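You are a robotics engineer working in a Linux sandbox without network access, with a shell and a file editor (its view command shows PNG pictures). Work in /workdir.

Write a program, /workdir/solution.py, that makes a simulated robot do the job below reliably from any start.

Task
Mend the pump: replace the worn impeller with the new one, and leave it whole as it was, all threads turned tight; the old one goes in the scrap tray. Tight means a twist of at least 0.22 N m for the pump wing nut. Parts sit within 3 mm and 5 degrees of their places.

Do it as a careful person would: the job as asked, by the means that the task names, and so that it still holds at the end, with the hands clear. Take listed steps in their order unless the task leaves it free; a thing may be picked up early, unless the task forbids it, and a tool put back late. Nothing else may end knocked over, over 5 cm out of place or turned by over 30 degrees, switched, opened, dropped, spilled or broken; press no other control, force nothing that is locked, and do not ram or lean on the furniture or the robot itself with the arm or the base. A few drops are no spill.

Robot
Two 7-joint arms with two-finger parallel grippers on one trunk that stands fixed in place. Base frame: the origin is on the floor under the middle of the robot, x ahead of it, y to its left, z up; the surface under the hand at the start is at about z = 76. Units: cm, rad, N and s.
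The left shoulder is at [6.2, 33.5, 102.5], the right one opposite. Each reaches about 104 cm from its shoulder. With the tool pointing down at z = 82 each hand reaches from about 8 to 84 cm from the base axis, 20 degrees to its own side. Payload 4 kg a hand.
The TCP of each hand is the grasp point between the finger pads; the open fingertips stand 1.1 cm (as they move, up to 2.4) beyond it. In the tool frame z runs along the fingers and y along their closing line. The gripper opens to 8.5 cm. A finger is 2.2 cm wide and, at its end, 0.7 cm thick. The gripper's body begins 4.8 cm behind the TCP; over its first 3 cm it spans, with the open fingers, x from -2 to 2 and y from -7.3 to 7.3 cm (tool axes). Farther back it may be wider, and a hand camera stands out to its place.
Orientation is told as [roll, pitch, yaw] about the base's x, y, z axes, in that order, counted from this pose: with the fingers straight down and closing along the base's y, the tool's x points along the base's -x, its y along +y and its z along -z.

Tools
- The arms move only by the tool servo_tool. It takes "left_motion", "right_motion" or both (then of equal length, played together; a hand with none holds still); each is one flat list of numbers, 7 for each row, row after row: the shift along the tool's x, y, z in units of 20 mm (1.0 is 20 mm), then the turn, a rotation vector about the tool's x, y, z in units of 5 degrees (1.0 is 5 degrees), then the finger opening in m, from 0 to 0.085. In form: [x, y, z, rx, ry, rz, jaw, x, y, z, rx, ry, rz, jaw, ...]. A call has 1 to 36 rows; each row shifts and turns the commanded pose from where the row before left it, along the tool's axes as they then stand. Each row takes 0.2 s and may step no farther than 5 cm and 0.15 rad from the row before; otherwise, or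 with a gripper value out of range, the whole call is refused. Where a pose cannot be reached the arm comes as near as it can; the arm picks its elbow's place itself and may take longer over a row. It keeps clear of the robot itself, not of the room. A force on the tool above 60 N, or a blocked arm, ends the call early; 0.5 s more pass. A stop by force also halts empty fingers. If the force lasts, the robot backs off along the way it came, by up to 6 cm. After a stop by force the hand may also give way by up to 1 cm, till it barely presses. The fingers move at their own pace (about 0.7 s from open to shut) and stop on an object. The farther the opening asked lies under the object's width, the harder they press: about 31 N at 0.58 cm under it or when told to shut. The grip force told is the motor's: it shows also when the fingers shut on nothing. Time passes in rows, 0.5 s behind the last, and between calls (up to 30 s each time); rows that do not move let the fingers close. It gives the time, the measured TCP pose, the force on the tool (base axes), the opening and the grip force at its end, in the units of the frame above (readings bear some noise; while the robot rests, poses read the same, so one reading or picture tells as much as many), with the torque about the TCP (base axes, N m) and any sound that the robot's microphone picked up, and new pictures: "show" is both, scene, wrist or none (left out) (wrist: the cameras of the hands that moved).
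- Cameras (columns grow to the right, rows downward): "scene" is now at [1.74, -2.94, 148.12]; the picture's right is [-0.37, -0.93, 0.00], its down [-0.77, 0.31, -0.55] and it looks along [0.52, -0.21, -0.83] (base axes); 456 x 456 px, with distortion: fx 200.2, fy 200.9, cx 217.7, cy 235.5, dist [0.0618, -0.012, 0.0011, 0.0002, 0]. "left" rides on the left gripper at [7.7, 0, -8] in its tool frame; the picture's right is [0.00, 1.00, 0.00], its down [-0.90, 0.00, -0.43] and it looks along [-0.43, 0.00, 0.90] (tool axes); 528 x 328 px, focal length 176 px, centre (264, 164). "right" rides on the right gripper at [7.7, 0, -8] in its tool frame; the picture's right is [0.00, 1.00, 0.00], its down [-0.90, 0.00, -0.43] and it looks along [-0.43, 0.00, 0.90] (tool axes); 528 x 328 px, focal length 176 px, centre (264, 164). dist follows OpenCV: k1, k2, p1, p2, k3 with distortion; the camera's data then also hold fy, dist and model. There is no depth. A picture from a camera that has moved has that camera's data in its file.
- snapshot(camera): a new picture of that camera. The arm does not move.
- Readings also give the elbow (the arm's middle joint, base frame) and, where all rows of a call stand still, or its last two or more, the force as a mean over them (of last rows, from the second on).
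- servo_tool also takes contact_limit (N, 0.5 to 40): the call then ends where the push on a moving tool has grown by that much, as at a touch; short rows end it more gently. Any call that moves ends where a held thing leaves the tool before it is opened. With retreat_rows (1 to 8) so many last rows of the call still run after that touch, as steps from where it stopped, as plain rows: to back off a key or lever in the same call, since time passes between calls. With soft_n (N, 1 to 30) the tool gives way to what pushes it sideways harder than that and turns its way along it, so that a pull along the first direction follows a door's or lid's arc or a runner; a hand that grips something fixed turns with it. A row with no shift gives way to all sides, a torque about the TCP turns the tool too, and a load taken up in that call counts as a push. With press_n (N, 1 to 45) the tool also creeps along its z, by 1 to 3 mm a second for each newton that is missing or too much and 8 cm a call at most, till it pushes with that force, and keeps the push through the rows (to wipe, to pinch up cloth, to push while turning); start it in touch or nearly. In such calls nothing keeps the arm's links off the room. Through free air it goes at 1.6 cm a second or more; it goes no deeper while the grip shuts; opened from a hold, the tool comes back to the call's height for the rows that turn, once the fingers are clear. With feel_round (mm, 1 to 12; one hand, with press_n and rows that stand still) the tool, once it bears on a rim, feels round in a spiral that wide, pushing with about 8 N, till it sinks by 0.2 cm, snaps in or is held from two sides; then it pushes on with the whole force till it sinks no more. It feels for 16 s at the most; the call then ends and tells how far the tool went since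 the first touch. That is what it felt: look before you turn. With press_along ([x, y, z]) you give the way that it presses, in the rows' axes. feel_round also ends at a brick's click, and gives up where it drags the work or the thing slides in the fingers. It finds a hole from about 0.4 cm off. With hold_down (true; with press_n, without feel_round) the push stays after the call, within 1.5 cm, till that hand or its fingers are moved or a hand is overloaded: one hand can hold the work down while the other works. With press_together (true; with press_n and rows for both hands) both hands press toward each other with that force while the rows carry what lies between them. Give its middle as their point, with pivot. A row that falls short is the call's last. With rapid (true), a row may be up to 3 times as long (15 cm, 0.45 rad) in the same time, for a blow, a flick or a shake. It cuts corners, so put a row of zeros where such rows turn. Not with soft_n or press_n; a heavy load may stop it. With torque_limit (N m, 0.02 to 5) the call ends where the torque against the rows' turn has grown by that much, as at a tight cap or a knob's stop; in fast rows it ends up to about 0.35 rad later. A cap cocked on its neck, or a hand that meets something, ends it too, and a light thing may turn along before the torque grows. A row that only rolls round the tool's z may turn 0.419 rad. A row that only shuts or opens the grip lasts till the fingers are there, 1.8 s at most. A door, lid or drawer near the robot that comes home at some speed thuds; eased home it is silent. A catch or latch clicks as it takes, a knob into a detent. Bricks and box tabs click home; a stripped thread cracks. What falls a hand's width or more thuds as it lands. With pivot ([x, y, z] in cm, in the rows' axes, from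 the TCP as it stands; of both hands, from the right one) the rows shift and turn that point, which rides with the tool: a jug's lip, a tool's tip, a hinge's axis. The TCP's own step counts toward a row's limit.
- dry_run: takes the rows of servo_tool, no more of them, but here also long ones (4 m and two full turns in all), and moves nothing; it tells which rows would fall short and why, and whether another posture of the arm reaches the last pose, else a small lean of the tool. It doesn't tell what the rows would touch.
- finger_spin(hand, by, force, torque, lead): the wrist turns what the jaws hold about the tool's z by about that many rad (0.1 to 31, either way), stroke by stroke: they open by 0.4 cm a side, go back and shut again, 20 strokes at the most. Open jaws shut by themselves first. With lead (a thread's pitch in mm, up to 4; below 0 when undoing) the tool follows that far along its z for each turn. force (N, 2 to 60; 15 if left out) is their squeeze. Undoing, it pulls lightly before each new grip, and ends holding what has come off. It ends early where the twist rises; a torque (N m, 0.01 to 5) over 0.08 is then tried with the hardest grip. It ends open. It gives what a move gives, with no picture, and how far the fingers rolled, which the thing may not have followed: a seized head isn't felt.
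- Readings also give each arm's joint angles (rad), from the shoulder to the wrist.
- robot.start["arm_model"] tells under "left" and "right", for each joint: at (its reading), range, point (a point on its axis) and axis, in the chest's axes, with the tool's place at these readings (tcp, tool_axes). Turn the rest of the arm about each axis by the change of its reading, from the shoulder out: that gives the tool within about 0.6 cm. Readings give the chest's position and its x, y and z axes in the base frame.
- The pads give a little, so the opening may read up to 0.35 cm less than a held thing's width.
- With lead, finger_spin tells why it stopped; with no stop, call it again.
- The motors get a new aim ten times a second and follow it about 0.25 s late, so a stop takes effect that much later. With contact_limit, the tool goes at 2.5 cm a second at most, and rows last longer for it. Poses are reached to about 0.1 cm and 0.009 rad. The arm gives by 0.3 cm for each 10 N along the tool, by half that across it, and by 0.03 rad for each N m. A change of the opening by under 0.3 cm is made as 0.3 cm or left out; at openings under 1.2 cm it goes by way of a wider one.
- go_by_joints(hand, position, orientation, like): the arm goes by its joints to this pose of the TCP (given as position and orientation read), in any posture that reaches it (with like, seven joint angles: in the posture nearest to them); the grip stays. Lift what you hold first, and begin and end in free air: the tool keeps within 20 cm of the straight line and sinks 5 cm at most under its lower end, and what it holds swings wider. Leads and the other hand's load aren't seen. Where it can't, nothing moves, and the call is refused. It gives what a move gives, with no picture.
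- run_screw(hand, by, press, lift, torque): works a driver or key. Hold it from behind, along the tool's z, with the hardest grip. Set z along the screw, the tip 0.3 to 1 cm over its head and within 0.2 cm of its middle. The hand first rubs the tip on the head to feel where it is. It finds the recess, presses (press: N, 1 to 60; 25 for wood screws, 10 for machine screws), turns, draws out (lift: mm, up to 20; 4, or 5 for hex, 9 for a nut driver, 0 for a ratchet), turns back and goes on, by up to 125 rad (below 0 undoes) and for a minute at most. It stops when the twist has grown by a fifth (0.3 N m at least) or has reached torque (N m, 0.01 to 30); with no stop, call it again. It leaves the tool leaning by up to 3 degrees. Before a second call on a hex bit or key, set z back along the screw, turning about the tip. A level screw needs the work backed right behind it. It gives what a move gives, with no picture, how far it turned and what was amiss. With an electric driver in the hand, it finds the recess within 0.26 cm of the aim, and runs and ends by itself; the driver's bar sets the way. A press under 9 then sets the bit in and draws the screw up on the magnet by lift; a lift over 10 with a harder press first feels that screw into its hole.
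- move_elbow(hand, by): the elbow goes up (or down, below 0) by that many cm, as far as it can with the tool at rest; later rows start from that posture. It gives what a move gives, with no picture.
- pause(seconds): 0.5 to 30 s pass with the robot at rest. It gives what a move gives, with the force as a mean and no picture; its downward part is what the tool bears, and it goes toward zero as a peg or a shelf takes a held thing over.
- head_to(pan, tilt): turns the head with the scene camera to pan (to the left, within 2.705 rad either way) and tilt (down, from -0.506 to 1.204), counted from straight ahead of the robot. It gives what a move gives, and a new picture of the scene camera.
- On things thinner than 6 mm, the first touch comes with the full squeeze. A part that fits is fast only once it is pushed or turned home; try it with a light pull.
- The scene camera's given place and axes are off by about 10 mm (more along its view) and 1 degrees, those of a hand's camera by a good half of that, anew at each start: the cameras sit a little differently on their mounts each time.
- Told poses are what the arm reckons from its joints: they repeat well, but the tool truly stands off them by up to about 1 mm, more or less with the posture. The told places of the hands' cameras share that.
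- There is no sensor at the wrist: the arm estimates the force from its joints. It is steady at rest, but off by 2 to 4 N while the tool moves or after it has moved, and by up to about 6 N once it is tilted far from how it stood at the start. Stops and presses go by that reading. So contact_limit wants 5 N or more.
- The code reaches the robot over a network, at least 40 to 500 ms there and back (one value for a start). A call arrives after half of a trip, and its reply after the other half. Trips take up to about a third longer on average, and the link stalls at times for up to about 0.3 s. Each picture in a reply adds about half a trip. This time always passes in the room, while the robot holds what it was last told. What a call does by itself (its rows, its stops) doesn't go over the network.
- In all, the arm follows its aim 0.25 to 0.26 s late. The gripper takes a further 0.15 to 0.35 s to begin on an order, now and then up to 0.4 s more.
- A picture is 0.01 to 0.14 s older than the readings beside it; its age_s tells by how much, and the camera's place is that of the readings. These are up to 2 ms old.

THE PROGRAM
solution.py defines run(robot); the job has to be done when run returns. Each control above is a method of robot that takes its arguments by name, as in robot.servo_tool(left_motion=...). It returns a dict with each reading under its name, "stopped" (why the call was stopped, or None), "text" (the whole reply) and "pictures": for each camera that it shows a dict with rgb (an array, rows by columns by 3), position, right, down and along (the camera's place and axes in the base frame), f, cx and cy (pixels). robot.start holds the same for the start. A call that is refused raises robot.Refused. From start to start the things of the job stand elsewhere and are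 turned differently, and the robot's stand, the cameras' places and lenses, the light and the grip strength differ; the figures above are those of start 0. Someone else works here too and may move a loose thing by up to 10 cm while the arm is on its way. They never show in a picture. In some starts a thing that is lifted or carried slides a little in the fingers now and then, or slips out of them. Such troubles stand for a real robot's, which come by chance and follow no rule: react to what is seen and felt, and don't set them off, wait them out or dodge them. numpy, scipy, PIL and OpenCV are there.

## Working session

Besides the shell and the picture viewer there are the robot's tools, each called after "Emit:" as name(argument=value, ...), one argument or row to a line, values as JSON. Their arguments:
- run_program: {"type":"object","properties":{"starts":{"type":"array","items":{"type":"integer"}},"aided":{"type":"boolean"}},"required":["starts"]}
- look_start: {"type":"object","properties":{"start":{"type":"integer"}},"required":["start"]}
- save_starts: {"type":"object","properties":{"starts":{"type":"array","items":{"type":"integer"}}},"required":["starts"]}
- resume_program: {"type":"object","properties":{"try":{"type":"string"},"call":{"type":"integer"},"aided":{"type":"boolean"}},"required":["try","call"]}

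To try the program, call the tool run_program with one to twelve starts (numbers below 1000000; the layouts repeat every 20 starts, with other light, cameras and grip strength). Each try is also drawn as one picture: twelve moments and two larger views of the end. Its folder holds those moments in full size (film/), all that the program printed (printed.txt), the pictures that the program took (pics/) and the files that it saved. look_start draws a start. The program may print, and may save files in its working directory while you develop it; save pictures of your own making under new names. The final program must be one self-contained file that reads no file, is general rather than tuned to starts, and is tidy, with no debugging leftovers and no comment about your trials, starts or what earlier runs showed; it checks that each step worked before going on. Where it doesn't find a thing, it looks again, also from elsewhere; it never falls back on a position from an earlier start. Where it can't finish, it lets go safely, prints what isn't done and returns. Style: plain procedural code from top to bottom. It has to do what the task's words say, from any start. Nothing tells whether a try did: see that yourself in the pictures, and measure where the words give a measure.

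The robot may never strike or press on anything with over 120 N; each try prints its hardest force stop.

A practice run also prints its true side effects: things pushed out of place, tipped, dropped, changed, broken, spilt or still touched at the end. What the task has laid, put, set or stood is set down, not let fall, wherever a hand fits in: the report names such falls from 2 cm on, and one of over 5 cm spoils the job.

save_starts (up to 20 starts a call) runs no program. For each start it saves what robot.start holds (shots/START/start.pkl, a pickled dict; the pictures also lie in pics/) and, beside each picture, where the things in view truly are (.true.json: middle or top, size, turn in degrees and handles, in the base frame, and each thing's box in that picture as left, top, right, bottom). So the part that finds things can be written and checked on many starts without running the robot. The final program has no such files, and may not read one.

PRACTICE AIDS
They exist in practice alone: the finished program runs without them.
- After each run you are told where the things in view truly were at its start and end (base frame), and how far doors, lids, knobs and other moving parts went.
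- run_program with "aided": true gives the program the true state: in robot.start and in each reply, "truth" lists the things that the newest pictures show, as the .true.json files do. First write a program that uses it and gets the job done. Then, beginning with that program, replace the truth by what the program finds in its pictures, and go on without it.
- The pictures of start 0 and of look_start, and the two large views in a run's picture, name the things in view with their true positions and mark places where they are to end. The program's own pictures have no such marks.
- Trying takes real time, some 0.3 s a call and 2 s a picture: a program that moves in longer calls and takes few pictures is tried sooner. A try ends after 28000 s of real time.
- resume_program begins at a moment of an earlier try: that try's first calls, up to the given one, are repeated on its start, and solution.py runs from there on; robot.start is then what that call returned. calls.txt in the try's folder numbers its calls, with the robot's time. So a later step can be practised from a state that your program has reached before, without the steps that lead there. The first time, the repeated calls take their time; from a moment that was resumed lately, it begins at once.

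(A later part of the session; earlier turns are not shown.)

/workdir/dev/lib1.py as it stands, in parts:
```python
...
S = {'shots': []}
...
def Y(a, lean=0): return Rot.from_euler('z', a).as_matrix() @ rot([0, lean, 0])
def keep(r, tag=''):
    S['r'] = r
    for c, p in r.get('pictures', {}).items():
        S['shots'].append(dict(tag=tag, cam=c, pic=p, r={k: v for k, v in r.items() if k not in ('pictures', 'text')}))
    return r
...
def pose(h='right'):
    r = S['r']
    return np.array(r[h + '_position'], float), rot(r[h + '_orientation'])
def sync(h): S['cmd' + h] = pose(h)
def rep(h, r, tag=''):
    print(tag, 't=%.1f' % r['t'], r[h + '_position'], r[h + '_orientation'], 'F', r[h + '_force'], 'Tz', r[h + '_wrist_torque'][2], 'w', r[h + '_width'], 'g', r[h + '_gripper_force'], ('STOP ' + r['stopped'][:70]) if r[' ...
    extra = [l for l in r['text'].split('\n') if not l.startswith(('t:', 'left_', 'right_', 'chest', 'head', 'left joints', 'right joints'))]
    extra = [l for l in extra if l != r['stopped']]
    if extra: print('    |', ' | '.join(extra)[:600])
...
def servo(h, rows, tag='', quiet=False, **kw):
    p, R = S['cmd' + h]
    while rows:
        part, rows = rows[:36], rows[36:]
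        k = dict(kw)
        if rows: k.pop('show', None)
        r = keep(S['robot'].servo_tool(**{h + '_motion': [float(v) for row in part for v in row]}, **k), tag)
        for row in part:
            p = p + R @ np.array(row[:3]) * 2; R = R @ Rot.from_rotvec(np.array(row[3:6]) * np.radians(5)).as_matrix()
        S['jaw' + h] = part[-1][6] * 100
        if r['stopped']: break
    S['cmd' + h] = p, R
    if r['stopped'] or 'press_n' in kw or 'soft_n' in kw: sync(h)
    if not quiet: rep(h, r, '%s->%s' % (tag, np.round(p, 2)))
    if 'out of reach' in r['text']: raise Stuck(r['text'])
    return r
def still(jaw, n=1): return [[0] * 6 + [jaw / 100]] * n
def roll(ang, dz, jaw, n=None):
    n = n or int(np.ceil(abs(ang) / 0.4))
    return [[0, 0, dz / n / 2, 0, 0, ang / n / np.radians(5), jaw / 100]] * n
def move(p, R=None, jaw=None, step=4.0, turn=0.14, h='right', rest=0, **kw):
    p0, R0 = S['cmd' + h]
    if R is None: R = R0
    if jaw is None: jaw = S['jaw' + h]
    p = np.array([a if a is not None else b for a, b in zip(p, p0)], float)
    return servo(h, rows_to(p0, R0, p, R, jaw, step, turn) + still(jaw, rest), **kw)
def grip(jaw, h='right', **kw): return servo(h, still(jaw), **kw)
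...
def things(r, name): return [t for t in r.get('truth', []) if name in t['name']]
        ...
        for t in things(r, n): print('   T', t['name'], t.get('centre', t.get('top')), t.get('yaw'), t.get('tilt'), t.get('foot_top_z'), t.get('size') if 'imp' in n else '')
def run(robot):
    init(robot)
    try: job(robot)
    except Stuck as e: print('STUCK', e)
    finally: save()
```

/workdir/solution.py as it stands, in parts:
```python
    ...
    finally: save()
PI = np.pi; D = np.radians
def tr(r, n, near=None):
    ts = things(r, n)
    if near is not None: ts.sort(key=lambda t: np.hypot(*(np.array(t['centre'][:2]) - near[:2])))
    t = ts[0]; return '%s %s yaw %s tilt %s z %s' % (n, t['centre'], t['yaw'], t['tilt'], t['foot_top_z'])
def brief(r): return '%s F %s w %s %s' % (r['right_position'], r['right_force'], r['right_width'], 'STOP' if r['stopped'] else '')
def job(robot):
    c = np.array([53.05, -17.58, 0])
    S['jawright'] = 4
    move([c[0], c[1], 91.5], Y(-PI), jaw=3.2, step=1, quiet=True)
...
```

```bash
cd /workdir
python3 - <<'E'
s=open('/workdir/dev/lib1.py').read()
s=s.replace("""    S['cmd' + h] = p, R
    if r['stopped'] or 'press_n' in kw or 'soft_n' in kw: sync(h)
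""","""    S['cmd' + h] = p, R
    if 'soft_n' in kw or 'feel_round' in kw: sync(h)
    elif r['stopped'] or 'press_n' in kw:
        S['cmd' + h] = np.array([p[0], p[1], pose(h)[0][2]]), (pose(h)[1] if 'torque_limit' in kw else R)
""")
s=s.replace("def run(robot):","""PI = np.pi; D = np.radians
def tr(r, n, near=None):
    ts = things(r, n)
    if near is not None: ts.sort(key=lambda t: np.hypot(*(np.array(t['centre'][:2]) - near[:2])))
    if not ts: return 'unseen'
    t = ts[0]; return '%s %s yaw %s tilt %s z %s' % (n, t['centre'], t['yaw'], t['tilt'], t['foot_top_z'])
def brief(r): return '%s %s F %s Tz %s w %s %s' % (r['right_position'], r['right_orientation'][2], r['right_force'], r['right_wrist_torque'][2], r['right_width'], ('STOP ' + r['stopped'][:60]) if r['stopped'] else '') + ''.join(' ' + l for l in r['text'].split('\\n') if 'heard' in l)
def run(robot):""")
open('/workdir/dev/lib1.py','w').write(s)
E
cat > dev/e9.py <<'E'
def job(robot):
    c = np.array([53.03, -24.36, 0]); h = 'right'
    S['jawright'] = 2.5
    S['cmdright'] = np.array([53.05, -24.38, 95]), Y(-PI / 2)
    for dx, dy in [(0, 0), (0.12, 0), (0, -0.22), (-0.3, 0), (0, 0)]:
        r = move([c[0] + dx, c[1] + dy, 94.3], quiet=True, show='wrist', tag='nut over'); print((dx, dy), tr(r, 'nut', c))
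        r = move([None, None, 92.9], step=0.15, contact_limit=5, quiet=True, show='wrist', tag='nut on'); print('  down', brief(r), tr(r, 'nut', c))
        r = servo(h, roll(PI, 0.05, 2.5) + still(2.5), press_n=4, quiet=True, show='wrist'); print('  turn', brief(r), tr(r, 'nut', c))
        r = servo(h, [[0, 0, -0.2, 0, 0, 0, .025]] + still(2.5, 2), quiet=True, show='wrist'); print('  pull', brief(r), tr(r, 'nut', c))
        S['n'] = S.get('n', 0) + 1
        if S['n'] == 5: break
        r = servo(h, roll(-PI - 0.6, 0, 2.5) + still(2.5, 2), quiet=True, show='wrist'); print('  undo', brief(r), tr(r, 'nut', c))
        r = move([None, None, 94.3], step=0.2, contact_limit=8, quiet=True, show='wrist'); print('  up', brief(r), tr(r, 'nut', c), things(r, 'sump')[0]['centre'])
        if r['stopped']: return
        servo(h, roll(0.6, 0, 2.5), quiet=True)
    r = servo(h, [[0, 0, 0.12, 0, 0, 0, .025]], quiet=True)
    for k in range(16):
        servo(h, still(4.4) + roll(-PI, 0, 4.4), quiet=True)
        r0 = servo(h, still(2.5), quiet=True)
        r = servo(h, roll(PI, 0.08, 2.5), torque_limit=0.2, quiet=True, show='wrist'); print(k, 'Tz0', r0['right_wrist_torque'][2], brief(r), tr(r, 'nut', c))
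        if r['stopped'] and k > 8: break
    r = servo(h, still(2.5, 3), quiet=True); print('rest', brief(r))
    for i in range(4):
        r = servo(h, roll(0.06, 0, 0) + still(0, 3), quiet=True, show='wrist'); print('more', brief(r), tr(r, 'nut', c), things(r, 'sump')[0]['yaw'])
    r = servo(h, still(4.6) + still(4.6, 3), quiet=True, show='wrist'); print('open', brief(r), tr(r, 'nut', c))
E
cat dev/lib1.py dev/e9.py > solution.py
```

```text
(no output)
```

Emit:
resume_program(
  try="009_start0",
  call=183,
  aided=true,
)

```text
start 0: the program ran to its end; ended at 608 s after 49 calls; force stops 0; side effects: none; picture: runs/010_start0/film.png
truly, at the start (base frame, cm): new impeller middle [39.8, -21.4, 77.4], turned -78.0 degrees; strainer cover middle [53.0, -17.5, 90.8], turned -90.0 degrees; pump wing nut middle [53.0, -10.7, 90.9], turned -90.0 degrees; pump wing nut middle [53.0, -24.3, 90.9], turned -90.0 degrees; scrap tray top [49.2, -40.5, 76.4], turned 88.0 degrees; plant label middle [74.2, 12.0, 122.8], turned -87.0 degrees; labels drawer middle [75.6, 9.2, 123.9], slid to 0.0 (shut 0.0, open 11.2); pump leaflet middle [73.9, 1.8, 89.3], turned -91.0 degrees; seed tin middle [73.3, 21.0, 123.4], turned -87.0 degrees; zinnia drawer middle [75.6, 9.2, 130.1], slid to 0.0 (shut 0.0, open 11.2); sunflower drawer middle [75.6, 19.7, 123.9], slid to 0.0 (shut 0.0, open 11.2); spare sump pump middle [54.3, -17.5, 83.4], turned -90.0 degrees; dill drawer middle [75.6, 9.2, 136.3], slid to -0.0 (shut 0.0, open 11.2); seed tin middle [73.3, 21.0, 135.8], turned -91.0 degrees; can press ram middle [78.8, -25.0, 121.1], slid to -0.0 (shut 0.0, open 13.0); basil drawer middle [75.6, 19.7, 136.3], slid to -0.0 (shut 0.0, open 11.2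)
truly, at the end (base frame, cm): new impeller middle [53.0, -17.6, 88.7], turned 91.0 degrees; strainer cover middle [53.0, -17.6, 90.8], turned -91.0 degrees; pump wing nut middle [58.2, -0.5, 76.9], turned 10.0 degrees; pump wing nut middle [65.6, -19.5, 76.8], turned -164.0 degrees; worn impeller middle [49.2, -40.5, 77.8], turned -90.0 degrees; scrap tray top [49.2, -40.5, 76.4], turned 88.0 degrees; spare sump pump middle [54.3, -17.7, 83.4], turned -91.0 degrees; scrap tray middle [49.2, -40.5, 77.1], turned 88.0 degrees; pump leaflet middle [73.9, 1.8, 89.3], turned -91.0 degrees; seed tin middle [73.3, 31.5, 123.4], turned -91.0 degrees; seed tin middle [73.3, 21.0, 123.4], turned -87.0 degrees; marigold drawer middle [75.6, 30.2, 123.9], slid to 0.0 (shut 0.0, open 11.2); oily rag middle [58.0, 43.9, 76.7], its own corners [[45.7, 55.1, 76.5], [45.9, 34.3, 76.3], [69.6, 32.0, 76.3], [70.2, 55.7, 76.5]], 85% lying open; sunflower drawer middle [75.6, 19.7, 123.9], slid to 0.0 (shut 0.0, open 11.2); seed tin middle [73.3, 21.0, 129.6], turned -88.0 degrees; can press ram middle [78.8, -25.0, 121.1], slid to -0.0 (shut 0.0, open 13.0)
truly, parts that move: labels drawer slides from 0 (shut) to 112 (open) mm: 0 at the start, 0 to 0 on the way, 0 at the end; zinnia drawer slides from 0 (shut) to 112 (open) mm: 0 at the start, 0 to 0 on the way, 0 at the end; sunflower drawer slides from 0 (shut) to 112 (open) mm: 0 at the start, 0 to 0 on the way, 0 at the end; dill drawer slides from 0 (shut) to 112 (open) mm: -0 at the start, -0 to -0 on the way, -0 at the end; can press ram slides from 0 (shut) to 130 (open) mm: -0 at the start, -0 to -0 on the way, -0 at the end; basil drawer slides from 0 (shut) to 112 (open) mm: -0 at the start, -0 to -0 on the way, -0 at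 the end; marigold drawer slides from 0 (shut) to 112 (open) mm: 0 at the start, 0 to 0 on the way, 0 at the end
1] Tz -0.27 w 2.53  nut [65.6, -19.5, 76.8] yaw -164.0 tilt 135 z [75.7, 77.9]
  undo [52.56, -24.4, 93.63] 0.667 F [2.0, 1.2, -0.4] Tz -0.16 w 2.53  nut [65.6, -19.5, 76.8] yaw -164.0 tilt 135 z [75.7, 77.9]
  up [52.55, -24.43, 94.28] 0.665 F [1.9, 1.4, -1.3] Tz -0.08 w 2.53  nut [65.6, -19.5, 76.8] yaw -164.0 tilt 135 z [75.7, 77.9] [54.3, -17.7, 83.4]
(0, 0) nut [65.6, -19.5, 76.8] yaw -164.0 tilt 135 z [75.7, 77.9]
  down [52.6, -24.08, 92.88] 0.063 F [1.9, 1.2, 0.3] Tz -0.07 w 2.53  nut [65.6, -19.5, 76.8] yaw -164.0 tilt 135 z [75.7, 77.9]
  turn [52.58, -24.09, 92.36] -3.08 F [2.0, 1.3, 2.5] Tz -0.22 w 2.53  nut [65.6, -19.5, 76.8] yaw -164.0 tilt 135 z [75.7, 77.9]
  pull [52.56, -24.11, 92.69] -3.077 F [2.1, 1.3, -0.5] Tz -0.16 w 2.53  nut [65.6, -19.5, 76.8] yaw -164.0 tilt 135 z [75.7, 77.9]
0 Tz0 -0.23 [52.56, -24.04, 92.42] -3.079 F [2.4, 0.0, 0.8] Tz -0.1 w 2.53  nut [65.6, -19.5, 76.8] yaw -164.0 tilt 135 z [75.7, 77.9]
1 Tz0 -0.11 [52.56, -24.04, 92.38] -3.08 F [-0.2, 0.5, 2.6] Tz -0.18 w 2.53  nut [65.6, -19.5, 76.8] yaw -164.0 tilt 135 z [75.7, 77.9]
2 Tz0 -0.18 [52.58, -24.05, 92.36] -3.084 F [1.8, 2.0, 3.0] Tz -0.08 w 2.55  nut [65.6, -19.5, 76.8] yaw -164.0 tilt 135 z [75.7, 77.9]
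3 Tz0 -0.11 [52.62, -24.13, 92.36] -3.082 F [1.3, 1.0, 3.4] Tz -0.01 w 2.55  nut [65.6, -19.5, 76.8] yaw -164.0 tilt 135 z [75.7, 77.9]
4 Tz0 -0.23 [52.5, -23.88, 92.4] -0.754 F [1.0, 1.2, 0.8] Tz -0.17 w 2.55 STOP stopped in row 3 (right hand): the torque grew by the amount nut [65.6, -19.5, 76.8] yaw -164.0 tilt 135 z [75.7, 77.9]
STUCK t: 607.8
left_position: [42.04, 29.98, 107.99]
left_orientation: [0.0, 0.0, 0.0]
left_force: [-0.3, -0.9, 0.9]
left_wrist_torque: [0.04, 0.01, -0.08]
left_width: 8.51
left_gripper_force: 0.1
left_joint angles: [-0.075, 0.129, -0.178, 1.613, 0.023, 1.401, 3.037]
left_elbow: [11.3, 33.89, 144.21]
right_position: [52.3, -23.78, 92.28]
right_orientation: [0.0, -0.002, 1.18]
right_force: [0.8, 0.4, 0.4]
right_wrist_torque: [-0.14, 0.06, -0.09]
right_width: 4.44
right_gripper_force: 0.1
right_joint angles: [-0.387, 1.449, -2.056, 1.587, 1.426, 2.049, 3.058]
right_elbow: [44.0, -50.1, 108.21]
right hand out of reach, approached as far as the arm can: row 7 (row 7: joint 6, 7 at its end (1 is at the shoulder); short by 0.1 cm and 0.384 rad)
right joints allow a turn about the tool's z of: [6.283, 0.0]
chest position: [0.01, -0.0, 102.47]
chest axes: [[1.0, 0.0, 0.0], [0.0, 1.0, 0.0], [0.0, 0.0, 1.0]]
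head pan, tilt: [-0.38, 0.983]
```

```bash
cd /workdir; R=$(ls -d runs/* | tail -1); echo $R; head -32 $R/printed.txt | cut -c1-190; tail -1 $R/calls.txt
```

```text
runs/010_start0
(0, 0) nut [53.0, -24.4, 92.4] yaw -180.0 tilt 0 z [91.5, 93.3]
  down [53.08, -24.4, 93.36] -1.571 F [0.9, 0.9, -0.5] Tz -0.09 w 3.47 STOP stopped in row 8 (right hand): the force on the tool changed nut [53.1, -24.4, 91.5] yaw -180.0 tilt 0 z [90.6, 92
  turn [53.07, -24.35, 93.29] 1.569 F [3.2, 0.9, 3.6] Tz -0.13 w 3.47  nut [53.1, -24.4, 91.4] yaw 0.0 tilt 0 z [90.5, 92.3]
  pull [53.07, -24.35, 93.29] 1.567 F [4.5, 1.2, -1.4] Tz -0.09 w 3.47  nut [53.1, -24.4, 91.4] yaw 0.0 tilt 0 z [90.5, 92.3]
  undo [53.04, -24.4, 93.45] -0.97 F [3.9, 2.6, 0.2] Tz -0.17 w 3.47  nut [53.0, -24.4, 91.6] yaw -145.0 tilt 0 z [90.7, 92.5]
  up [52.94, -24.39, 94.09] -0.97 F [1.2, 3.1, 0.7] Tz -0.27 w 3.47  nut [52.9, -24.4, 92.2] yaw -145.0 tilt 0 z [91.3, 93.1] [54.3, -17.6, 83.4]
(0.12, 0) nut [53.1, -24.3, 92.2] yaw -180.0 tilt 0 z [91.2, 93.1]
  down [53.06, -24.39, 93.34] -1.573 F [0.9, 0.5, 0.7] Tz -0.2 w 3.47 STOP stopped in row 6 (right hand): the force on the tool changed nut [53.1, -24.4, 91.5] yaw -180.0 tilt 0 z [90.6, 92.
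  turn [53.07, -24.36, 93.26] 1.572 F [1.5, 1.1, 4.0] Tz -0.15 w 3.47  nut [53.1, -24.4, 91.4] yaw 0.0 tilt 0 z [90.5, 92.3]
  pull [53.07, -24.36, 93.27] 1.571 F [2.9, 1.9, -5.6] Tz -0.22 w 3.47  nut [53.1, -24.4, 91.4] yaw 0.0 tilt 0 z [90.5, 92.3]
  undo [53.04, -24.42, 93.47] -0.97 F [2.2, 1.4, -1.1] Tz -0.09 w 3.47  nut [53.0, -24.4, 91.6] yaw -145.0 tilt 1 z [90.7, 92.5]
  up [53.0, -24.41, 94.11] -0.97 F [1.2, 1.2, 0.0] Tz -0.16 w 3.47  nut [53.0, -24.4, 92.3] yaw -145.0 tilt 1 z [91.4, 93.2] [54.3, -17.6, 83.4]
(0, -0.22) nut [52.9, -24.7, 92.3] yaw -180.0 tilt 1 z [91.4, 93.2]
  down [52.93, -24.58, 93.54] -1.567 F [1.3, 2.1, 0.3] Tz -0.21 w 3.47 STOP stopped in row 8 (right hand): the force on the tool changed nut [52.9, -24.6, 91.7] yaw -180.0 tilt 1 z [90.8, 92
  turn [52.91, -24.55, 93.46] 1.574 F [1.6, 4.3, 4.6] Tz -0.08 w 3.47  nut [52.9, -24.5, 91.6] yaw -8.0 tilt 5 z [90.6, 92.7]
  pull [52.93, -24.67, 93.73] 1.573 F [2.8, 2.4, 0.5] Tz -0.28 w 3.47  nut [53.0, -24.6, 91.9] yaw -8.0 tilt 5 z [90.8, 92.9]
  undo [52.95, -24.68, 93.66] -0.972 F [2.6, 1.9, 0.3] Tz -0.12 w 3.47  nut [52.9, -24.7, 91.8] yaw -154.0 tilt 5 z [90.8, 92.9]
  up [52.93, -24.68, 94.17] -0.974 F [2.5, 2.1, 0.4] Tz -0.24 w 3.47  nut [52.9, -24.7, 92.3] yaw -154.0 tilt 5 z [91.3, 93.4] [54.3, -17.7, 83.4]
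(-0.3, 0) nut [52.6, -24.5, 92.3] yaw 172.0 tilt 5 z [91.2, 93.3]
  down [52.62, -24.42, 93.61] -1.564 F [1.9, 0.0, 1.6] Tz -0.1 w 3.47 STOP stopped in row 8 (right hand): the force on the tool changed nut [52.6, -24.5, 91.8] yaw 172.0 tilt 5 z [90.7, 92.8
  turn [52.6, -24.44, 93.31] -3.08 F [1.7, -0.2, 0.9] Tz -0.15 w 2.23 STOP stopped in row 5 (right hand): the held thing left the tool; heard: thud nut [65.5, -19.6, 77.0] yaw -178.0 tilt 15
  pull [52.6, -24.38, 93.69] -3.08 F [1.2, 0.1, 1.1] Tz -0.27 w 2.53  nut [65.6, -19.5, 76.8] yaw -164.0 tilt 135 z [75.7, 77.9]
  undo [52.56, -24.4, 93.63] 0.667 F [2.0, 1.2, -0.4] Tz -0.16 w 2.53  nut [65.6, -19.5, 76.8] yaw -164.0 tilt 135 z [75.7, 77.9]
  up [52.55, -24.43, 94.28] 0.665 F [1.9, 1.4, -1.3] Tz -0.08 w 2.53  nut [65.6, -19.5, 76.8] yaw -164.0 tilt 135 z [75.7, 77.9] [54.3, -17.7, 83.4]
(0, 0) nut [65.6, -19.5, 76.8] yaw -164.0 tilt 135 z [75.7, 77.9]
  down [52.6, -24.08, 92.88] 0.063 F [1.9, 1.2, 0.3] Tz -0.07 w 2.53  nut [65.6, -19.5, 76.8] yaw -164.0 tilt 135 z [75.7, 77.9]
  turn [52.58, -24.09, 92.36] -3.08 F [2.0, 1.3, 2.5] Tz -0.22 w 2.53  nut [65.6, -19.5, 76.8] yaw -164.0 tilt 135 z [75.7, 77.9]
  pull [52.56, -24.11, 92.69] -3.077 F [2.1, 1.3, -0.5] Tz -0.16 w 2.53  nut [65.6, -19.5, 76.8] yaw -164.0 tilt 135 z [75.7, 77.9]
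0 Tz0 -0.23 [52.56, -24.04, 92.42] -3.079 F [2.4, 0.0, 0.8] Tz -0.1 w 2.53  nut [65.6, -19.5, 76.8] yaw -164.0 tilt 135 z [75.7, 77.9]
1 Tz0 -0.11 [52.56, -24.04, 92.38] -3.08 F [-0.2, 0.5, 2.6] Tz -0.18 w 2.53  nut [65.6, -19.5, 76.8] yaw -164.0 tilt 135 z [75.7, 77.9]
2 Tz0 -0.18 [52.58, -24.05, 92.36] -3.084 F [1.8, 2.0, 3.0] Tz -0.08 w 2.55  nut [65.6, -19.5, 76.8] yaw -164.0 tilt 135 z [75.7, 77.9]
3 Tz0 -0.11 [52.62, -24.13, 92.36] -3.082 F [1.3, 1.0, 3.4] Tz -0.01 w 2.55  nut [65.6, -19.5, 76.8] yaw -164.0 tilt 135 z [75.7, 77.9]
232 607.8 s servo_tool
```

```bash
cd /workdir
cat > dev/e10.py <<'E'
def job(robot):
    c = np.array([53.03, -24.36, 0]); h = 'right'
    S['jawright'] = 2.5
    S['cmdright'] = np.array([53.05, -24.38, 95]), Y(-PI / 2)
    r = move([c[0], c[1], 94.0], quiet=True)
    r = move([None, None, 92.9], step=0.15, contact_limit=5, quiet=True)
    r = servo(h, roll(PI, 0.05, 2.5), press_n=4, quiet=True, show='wrist'); print('turn', brief(r), tr(r, 'nut', c))
    for k in range(11):
        r = servo(h, still(4.4) + roll(-PI, 0, 4.4) + still(4.4) + still(2.5, 2) + roll(PI, 0.05, 2.5), quiet=True, show='wrist' if k > 7 else 'none')
        if k > 7: print(k, brief(r), tr(r, 'nut', c), r['right_joint angles'])
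    servo(h, still(4.4) + roll(-PI, 0, 4.4) + still(4.4) + still(0, 2), quiet=True)
    T0 = S['r']['right_wrist_torque'][2]
    for i in range(18):
        r = servo(h, roll(0.2, 0, 0) + still(0, 2), quiet=True, show='wrist'); print('more', brief(r), tr(r, 'nut', c)[20:], things(r, 'sump')[0]['yaw'])
        if r['right_wrist_torque'][2] < T0 - 0.45 or r['right_width'] < 3.2: break
    r = servo(h, still(4.6) + still(4.6, 3), quiet=True, show='wrist'); print('open', brief(r), tr(r, 'nut', c))
    move([None, None, 97], quiet=True)
    move([58.2, -0.5, 97], Y(D(-170)), jaw=3, quiet=True, show='wrist', tag='nut on table')
    move([58.2, -0.5, 78.7], quiet=True, show='wrist', tag='nut on table'); r = grip(0, show='wrist', tag='nut flat held')
    r = move([None, None, 97], show='wrist', tag='nut flat up', quiet=True); print(tr(r, 'nut', np.array([58, 0])))
    c = c + [0, 13.6, 0]
    r = move([c[0], c[1], 94.5], Y(-PI / 2), show='wrist', tag='nut flat over'); print(tr(r, 'nut', c))
    t = sorted(things(r, 'nut'), key=lambda t: -t['centre'][2])[0]['centre']
    r = move([2 * c[0] - t[0], 2 * c[1] - t[1], 94.0], quiet=True)
    r = move([None, None, 92.9], step=0.15, contact_limit=5, quiet=True, show='wrist'); print('down', brief(r), tr(r, 'nut', c))
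    r = servo(h, roll(PI, 0.05, 0), press_n=4, quiet=True, show='wrist'); print('turn', brief(r), tr(r, 'nut', c))
    for k in range(10):
        r = servo(h, still(4.4) + roll(-PI, 0, 4.4) + still(4.4) + still(0, 2) + roll(PI, 0.05, 0), quiet=True, show='wrist' if k in (0, 1, 9) else 'none')
        if k in (0, 1, 9): print(k, brief(r), tr(r, 'nut', c))
    r = servo(h, still(4.4) + roll(-PI, 0, 4.4) + still(4.4), quiet=True)
    r = keep(robot.finger_spin(hand=h, by=12, force=15, torque=0.35, lead=1.0)); rep(h, r, 'spin')
    r = keep(robot.snapshot(camera='right')); print(tr(r, 'nut', c))
E
cat dev/lib1.py dev/e10.py > solution.py
```

```text
(no output)
```

Emit:
resume_program(
  try="009_start0",
  call=183,
  aided=true,
)

```text
start 0: the program ran to its end; ended at 729 s after 43 calls; force stops 0; side effects: none; picture: runs/011_start0/film.png
truly, at the start (base frame, cm): new impeller middle [39.8, -21.4, 77.4], turned -78.0 degrees; strainer cover middle [53.0, -17.5, 90.8], turned -90.0 degrees; pump wing nut middle [53.0, -10.7, 90.9], turned -90.0 degrees; pump wing nut middle [53.0, -24.3, 90.9], turned -90.0 degrees; scrap tray top [49.2, -40.5, 76.4], turned 88.0 degrees; plant label middle [74.2, 12.0, 122.8], turned -87.0 degrees; labels drawer middle [75.6, 9.2, 123.9], slid to 0.0 (shut 0.0, open 11.2); pump leaflet middle [73.9, 1.8, 89.3], turned -91.0 degrees; seed tin middle [73.3, 21.0, 123.4], turned -87.0 degrees; zinnia drawer middle [75.6, 9.2, 130.1], slid to 0.0 (shut 0.0, open 11.2); sunflower drawer middle [75.6, 19.7, 123.9], slid to 0.0 (shut 0.0, open 11.2); spare sump pump middle [54.3, -17.5, 83.4], turned -90.0 degrees; dill drawer middle [75.6, 9.2, 136.3], slid to -0.0 (shut 0.0, open 11.2); seed tin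 middle [73.3, 21.0, 135.8], turned -91.0 degrees; can press ram middle [78.8, -25.0, 121.1], slid to -0.0 (shut 0.0, open 13.0); basil drawer middle [75.6, 19.7, 136.3], slid to -0.0 (shut 0.0, open 11.2)
truly, at the end (base frame, cm): new impeller middle [52.9, -17.5, 88.7], turned 91.0 degrees; strainer cover middle [52.9, -17.5, 90.8], turned -90.0 degrees; pump wing nut middle [52.9, -10.7, 90.9], turned 76.0 degrees; pump wing nut middle [52.9, -24.3, 90.9], turned -148.0 degrees; worn impeller middle [49.2, -40.5, 77.8], turned -90.0 degrees; scrap tray top [49.2, -40.5, 76.4], turned 88.0 degrees; spare sump pump middle [54.2, -17.5, 83.4], turned -90.0 degrees; pump leaflet middle [73.9, 1.8, 89.3], turned -91.0 degrees; scrap tray middle [49.2, -40.5, 77.1], turned 88.0 degrees; seed tin middle [73.3, 31.5, 123.4], turned -91.0 degrees; seed tin middle [73.3, 21.0, 123.4], turned -87.0 degrees; marigold drawer middle [75.6, 30.2, 123.9], slid to 0.0 (shut 0.0, open 11.2); oily rag middle [58.0, 43.9, 76.7], its own corners [[45.7, 55.1, 76.5], [45.9, 34.3, 76.3], [69.6, 32.0, 76.3], [70.2, 55.7, 76.5]], 85% lying open; sunflower drawer middle [75.6, 19.7, 123.9], slid to 0.0 (shut 0.0, open 11.2); seed tin middle [73.3, 21.0, 129.6], turned -88.0 degrees; plant label middle [74.2, 12.0, 122.8], turned -87.0 degrees
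truly, parts that move: labels drawer slides from 0 (shut) to 112 (open) mm: 0 at the start, 0 to 0 on the way, 0 at the end; zinnia drawer slides from 0 (shut) to 112 (open) mm: 0 at the start, 0 to 0 on the way, 0 at the end; sunflower drawer slides from 0 (shut) to 112 (open) mm: 0 at the start, 0 to 0 on the way, 0 at the end; dill drawer slides from 0 (shut) to 112 (open) mm: -0 at the start, -0 to -0 on the way, -0 at the end; can press ram slides from 0 (shut) to 130 (open) mm: -0 at the start, -0 to -0 on the way, -0 at the end; basil drawer slides from 0 (shut) to 112 (open) mm: -0 at the start, -0 to -0 on the way, -0 at the end; marigold drawer slides from 0 (shut) to 112 (open) mm: 0 at the start, 0 to 0 on the way, 0 at the end
, -24.4, 91.0] yaw 179.0 tilt 0 z [90.1, 91.9] [0.773, 0.654, 0.977, 1.618, -0.583, 1.176, -1.239]
9 [53.01, -24.22, 92.34] 1.564 F [2.2, 2.7, 0.0] Tz -0.03 w 3.47  nut [53.0, -24.4, 90.9] yaw -2.0 tilt 0 z [90.0, 91.8] [0.775, 0.66, 0.986, 1.616, -0.592, 1.183, -1.234]
10 [53.0, -24.21, 92.33] 1.573 F [4.9, 3.9, -0.1] Tz -0.11 w 3.47  nut [53.0, -24.4, 90.9] yaw -179.0 tilt 0 z [90.0, 91.8] [0.77, 0.658, 0.981, 1.62, -0.595, 1.182, -1.22]
more [52.97, -24.63, 92.28] -1.76 F [4.2, -1.7, 1.6] Tz 0.27 w 3.47  .9] yaw 172.0 tilt 0 z [90.0, 91.8] -90.0
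more [52.92, -24.62, 92.3] -1.962 F [1.5, -2.5, 1.6] Tz 0.02 w 3.47  .9] yaw 164.0 tilt 0 z [90.0, 91.8] -90.0
more [52.91, -24.53, 92.3] -2.164 F [0.7, 1.2, 1.9] Tz -0.03 w 3.45  .9] yaw 161.0 tilt 0 z [90.0, 91.8] -90.0
more [52.86, -24.53, 92.35] -2.377 F [1.3, 1.2, 4.0] Tz -0.27 w 3.2  .9] yaw 163.0 tilt 0 z [90.0, 91.8] -90.0
more [52.82, -24.54, 92.4] -2.571 F [-1.6, 0.0, 7.3] Tz -0.22 w 1.45  .9] yaw -160.0 tilt 0 z [90.0, 91.8] -90.0
open [52.86, -24.44, 92.43] -2.569 F [1.4, 1.3, 0.6] Tz -0.19 w 4.65  nut [53.0, -24.4, 90.9] yaw -159.0 tilt 0 z [90.0, 91.8]
nut flat held->[58.2 -0.5 78.7] t=592.8 [58.15, -0.65, 78.42] [-0.002, 0.005, -2.965] F [3.8, 0.3, 4.4] Tz 0.01 w 1.29 g 30.5 
nut [58.2, -0.5, 94.9] yaw 10.0 tilt 0 z [94.0, 95.8]
nut flat over->[ 53.03 -10.76  94.5 ] t=599.3 [52.95, -10.83, 93.93] [0.0, 0.003, -1.572] F [0.9, -0.4, 1.0] Tz -0.16 w 1.29 g 31.2 
nut [52.9, -10.7, 92.4] yaw 90.0 tilt 0 z [91.5, 93.3]
down [53.01, -10.89, 93.04] -1.572 F [0.9, -0.5, 1.1] Tz -0.02 w 1.31 STOP stopped in row 7 (right hand): the force on the tool changed nut [53.0, -10.8, 91.5] yaw 91.0 tilt 0 z [90.6, 92.4]
turn [53.03, -10.67, 92.95] 1.576 F [1.5, 3.4, 2.6] Tz -0.13 w 1.31  nut [53.0, -10.8, 91.4] yaw -89.0 tilt 0 z [90.5, 92.3]
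0 [53.03, -10.69, 92.63] 1.564 F [-3.3, -0.4, -0.1] Tz -0.1 w 1.31  nut [53.0, -10.8, 91.4] yaw 90.0 tilt 0 z [90.5, 92.3]
1 [53.06, -10.67, 92.55] 1.571 F [-2.1, 2.1, -0.6] Tz 0.02 w 1.29  nut [53.0, -10.8, 91.3] yaw -90.0 tilt 0 z [90.4, 92.2]
9 [52.94, -10.59, 92.43] 1.579 F [-2.8, 4.0, 11.7] Tz -0.05 w 1.31  nut [52.9, -10.7, 90.9] yaw -89.0 tilt 0 z [90.0, 91.8]
spin t=728.5 [52.95, -10.67, 92.41] [-0.001, -0.002, 1.316] F [2.2, 1.4, -1.3] Tz -0.16 w 2.12 g 0.0 STOP the twist at the wrist rose to the torque asked for
    | fingers rolled: 3.822 | strokes: 6 | stopped: the twist at the wrist rose to the torque asked for
nut [52.9, -10.7, 90.9] yaw 76.0 tilt 0 z [90.0, 91.8]
```

```bash
cd /workdir; R=$(ls -d runs/* | tail -1); echo $R; head -12 $R/printed.txt | cut -c1-190; tail -1 $R/calls.txt
```

```text
runs/011_start0
turn [53.05, -24.35, 93.29] 1.578 F [3.9, 2.0, 2.2] Tz -0.21 w 3.47  nut [53.1, -24.4, 91.4] yaw 1.0 tilt 0 z [90.5, 92.3]
8 [53.04, -24.21, 92.38] 1.565 F [3.7, 4.1, -0.4] Tz -0.24 w 3.47  nut [53.0, -24.4, 91.0] yaw 179.0 tilt 0 z [90.1, 91.9] [0.773, 0.654, 0.977, 1.618, -0.583, 1.176, -1.239]
9 [53.01, -24.22, 92.34] 1.564 F [2.2, 2.7, 0.0] Tz -0.03 w 3.47  nut [53.0, -24.4, 90.9] yaw -2.0 tilt 0 z [90.0, 91.8] [0.775, 0.66, 0.986, 1.616, -0.592, 1.183, -1.234]
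10 [53.0, -24.21, 92.33] 1.573 F [4.9, 3.9, -0.1] Tz -0.11 w 3.47  nut [53.0, -24.4, 90.9] yaw -179.0 tilt 0 z [90.0, 91.8] [0.77, 0.658, 0.981, 1.62, -0.595, 1.182, -1.22]
more [52.97, -24.63, 92.28] -1.76 F [4.2, -1.7, 1.6] Tz 0.27 w 3.47  .9] yaw 172.0 tilt 0 z [90.0, 91.8] -90.0
more [52.92, -24.62, 92.3] -1.962 F [1.5, -2.5, 1.6] Tz 0.02 w 3.47  .9] yaw 164.0 tilt 0 z [90.0, 91.8] -90.0
more [52.91, -24.53, 92.3] -2.164 F [0.7, 1.2, 1.9] Tz -0.03 w 3.45  .9] yaw 161.0 tilt 0 z [90.0, 91.8] -90.0
more [52.86, -24.53, 92.35] -2.377 F [1.3, 1.2, 4.0] Tz -0.27 w 3.2  .9] yaw 163.0 tilt 0 z [90.0, 91.8] -90.0
more [52.82, -24.54, 92.4] -2.571 F [-1.6, 0.0, 7.3] Tz -0.22 w 1.45  .9] yaw -160.0 tilt 0 z [90.0, 91.8] -90.0
open [52.86, -24.44, 92.43] -2.569 F [1.4, 1.3, 0.6] Tz -0.19 w 4.65  nut [53.0, -24.4, 90.9] yaw -159.0 tilt 0 z [90.0, 91.8]
nut flat held->[58.2 -0.5 78.7] t=592.8 [58.15, -0.65, 78.42] [-0.002, 0.005, -2.965] F [3.8, 0.3, 4.4] Tz 0.01 w 1.29 g 30.5 
nut [58.2, -0.5, 94.9] yaw 10.0 tilt 0 z [94.0, 95.8]
226 728.8 s snapshot
```

```bash
cd /workdir; ls; ls dev runs; cat dev/lib1.py
```

```text
dev
pics
runs
shots
solution.py
start0
dev:
a.png
b.png
c.png
e1.py
e10.py
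e2.py
e3.py
e4.py
e5.py
e6.py
e7.py
e8.py
e9.py
kin.py
lib0.py
lib1.py
mont.py
summ.py
tri.py

runs:
002_start0
003_start0
004_start0
005_start0
006_start0
006_start11
006_start12
006_start14
006_start17
006_start2
007_start0
008_start0
009_start0
010_start0
011_start0
import numpy as np, cv2, pickle
from scipy.spatial.transform import Rotation as Rot
DOWN = np.diag([-1.0, 1.0, -1.0])
S = {'shots': []}
class Stuck(Exception): pass
def rot(rpy): return Rot.from_euler('xyz', rpy).as_matrix() @ DOWN
def rpy_of(R): return Rot.from_matrix(R @ DOWN).as_euler('xyz')
def Y(a, lean=0): return Rot.from_euler('z', a).as_matrix() @ rot([0, lean, 0])
def keep(r, tag=''):
    S['r'] = r
    for c, p in r.get('pictures', {}).items():
        S['shots'].append(dict(tag=tag, cam=c, pic=p, r={k: v for k, v in r.items() if k not in ('pictures', 'text')}))
    return r
def save():
    pickle.dump(S['shots'], open('shots.pkl', 'wb'))
def pose(h='right'):
    r = S['r']
    return np.array(r[h + '_position'], float), rot(r[h + '_orientation'])
def sync(h): S['cmd' + h] = pose(h)
def rep(h, r, tag=''):
    print(tag, 't=%.1f' % r['t'], r[h + '_position'], r[h + '_orientation'], 'F', r[h + '_force'], 'Tz', r[h + '_wrist_torque'][2], 'w', r[h + '_width'], 'g', r[h + '_gripper_force'], ('STOP ' + r['stopped'][:70]) if r['stopped'] else '')
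    extra = [l for l in r['text'].split('\n') if not l.startswith(('t:', 'left_', 'right_', 'chest', 'head', 'left joints', 'right joints'))]
    extra = [l for l in extra if l != r['stopped']]
    if extra: print('    |', ' | '.join(extra)[:600])
def rows_to(p0, R0, p1, R1, jaw, step, turn):
    rv = Rot.from_matrix(R0.T @ R1).as_rotvec()
    n = int(max(1, np.ceil(np.linalg.norm(p1 - p0) / step), np.ceil(np.linalg.norm(rv) / turn)))
    out = []; R = R0
    for i in range(n):
        out.append(list(R.T @ (p1 - p0) / n / 2.0) + list(rv / n / np.radians(5)) + [jaw / 100])
        R = R @ Rot.from_rotvec(rv / n).as_matrix()
    return out
def servo(h, rows, tag='', quiet=False, **kw):
    p, R = S['cmd' + h]
    while rows:
        part, rows = rows[:36], rows[36:]
        k = dict(kw)
        if rows: k.pop('show', None)
        r = keep(S['robot'].servo_tool(**{h + '_motion': [float(v) for row in part for v in row]}, **k), tag)
        for row in part:
            p = p + R @ np.array(row[:3]) * 2; R = R @ Rot.from_rotvec(np.array(row[3:6]) * np.radians(5)).as_matrix()
        S['jaw' + h] = part[-1][6] * 100
        if r['stopped']: break
    S['cmd' + h] = p, R
    if 'soft_n' in kw or 'feel_round' in kw: sync(h)
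    elif r['stopped'] or 'press_n' in kw:
        S['cmd' + h] = np.array([p[0], p[1], pose(h)[0][2]]), (pose(h)[1] if 'torque_limit' in kw else R)
    if not quiet: rep(h, r, '%s->%s' % (tag, np.round(p, 2)))
    if 'out of reach' in r['text']: raise Stuck(r['text'])
    return r
def still(jaw, n=1): return [[0] * 6 + [jaw / 100]] * n
def roll(ang, dz, jaw, n=None):
    n = n or int(np.ceil(abs(ang) / 0.4))
    return [[0, 0, dz / n / 2, 0, 0, ang / n / np.radians(5), jaw / 100]] * n
def move(p, R=None, jaw=None, step=4.0, turn=0.14, h='right', rest=0, **kw):
    p0, R0 = S['cmd' + h]
    if R is None: R = R0
    if jaw is None: jaw = S['jaw' + h]
    p = np.array([a if a is not None else b for a, b in zip(p, p0)], float)
    return servo(h, rows_to(p0, R0, p, R, jaw, step, turn) + still(jaw, rest), **kw)
def grip(jaw, h='right', **kw): return servo(h, still(jaw), **kw)
def joints(h, p, R, like):
    r = keep(S['robot'].go_by_joints(hand=h, position=[float(v) for v in p], orientation=[float(v) for v in rpy_of(R)], like=like))
    S['cmd' + h] = np.array(p, float), R
    rep(h, r, 'joints'); print('   q', r[h + '_joint angles'], r[h + '_elbow'])
def init(robot):
    S['robot'] = robot; keep(robot.start, 'start')
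    for h in ('left', 'right'):
        sync(h)
        S['jaw' + h] = min(8.5, robot.start[h + '_width'] - (1 if robot.start[h + '_gripper_force'] > 5 else 0))
def things(r, name): return [t for t in r.get('truth', []) if name in t['name']]
def truth(r, *names):
    for n in names:
        for t in things(r, n): print('   T', t['name'], t.get('centre', t.get('top')), t.get('yaw'), t.get('tilt'), t.get('foot_top_z'), t.get('size') if 'imp' in n else '')
PI = np.pi; D = np.radians
def tr(r, n, near=None):
    ts = things(r, n)
    if near is not None: ts.sort(key=lambda t: np.hypot(*(np.array(t['centre'][:2]) - near[:2])))
    if not ts: return 'unseen'
    t = ts[0]; return '%s %s yaw %s tilt %s z %s' % (n, t['centre'], t['yaw'], t['tilt'], t['foot_top_z'])
def brief(r): return '%s %s F %s Tz %s w %s %s' % (r['right_position'], r['right_orientation'][2], r['right_force'], r['right_wrist_torque'][2], r['right_width'], ('STOP ' + r['stopped'][:60]) if r['stopped'] else '') + ''.join(' ' + l for l in r['text'].split('\n') if 'heard' in l)
def run(robot):
    init(robot)
    try: job(robot)
    except Stuck as e: print('STUCK', e)
    finally: save()
```

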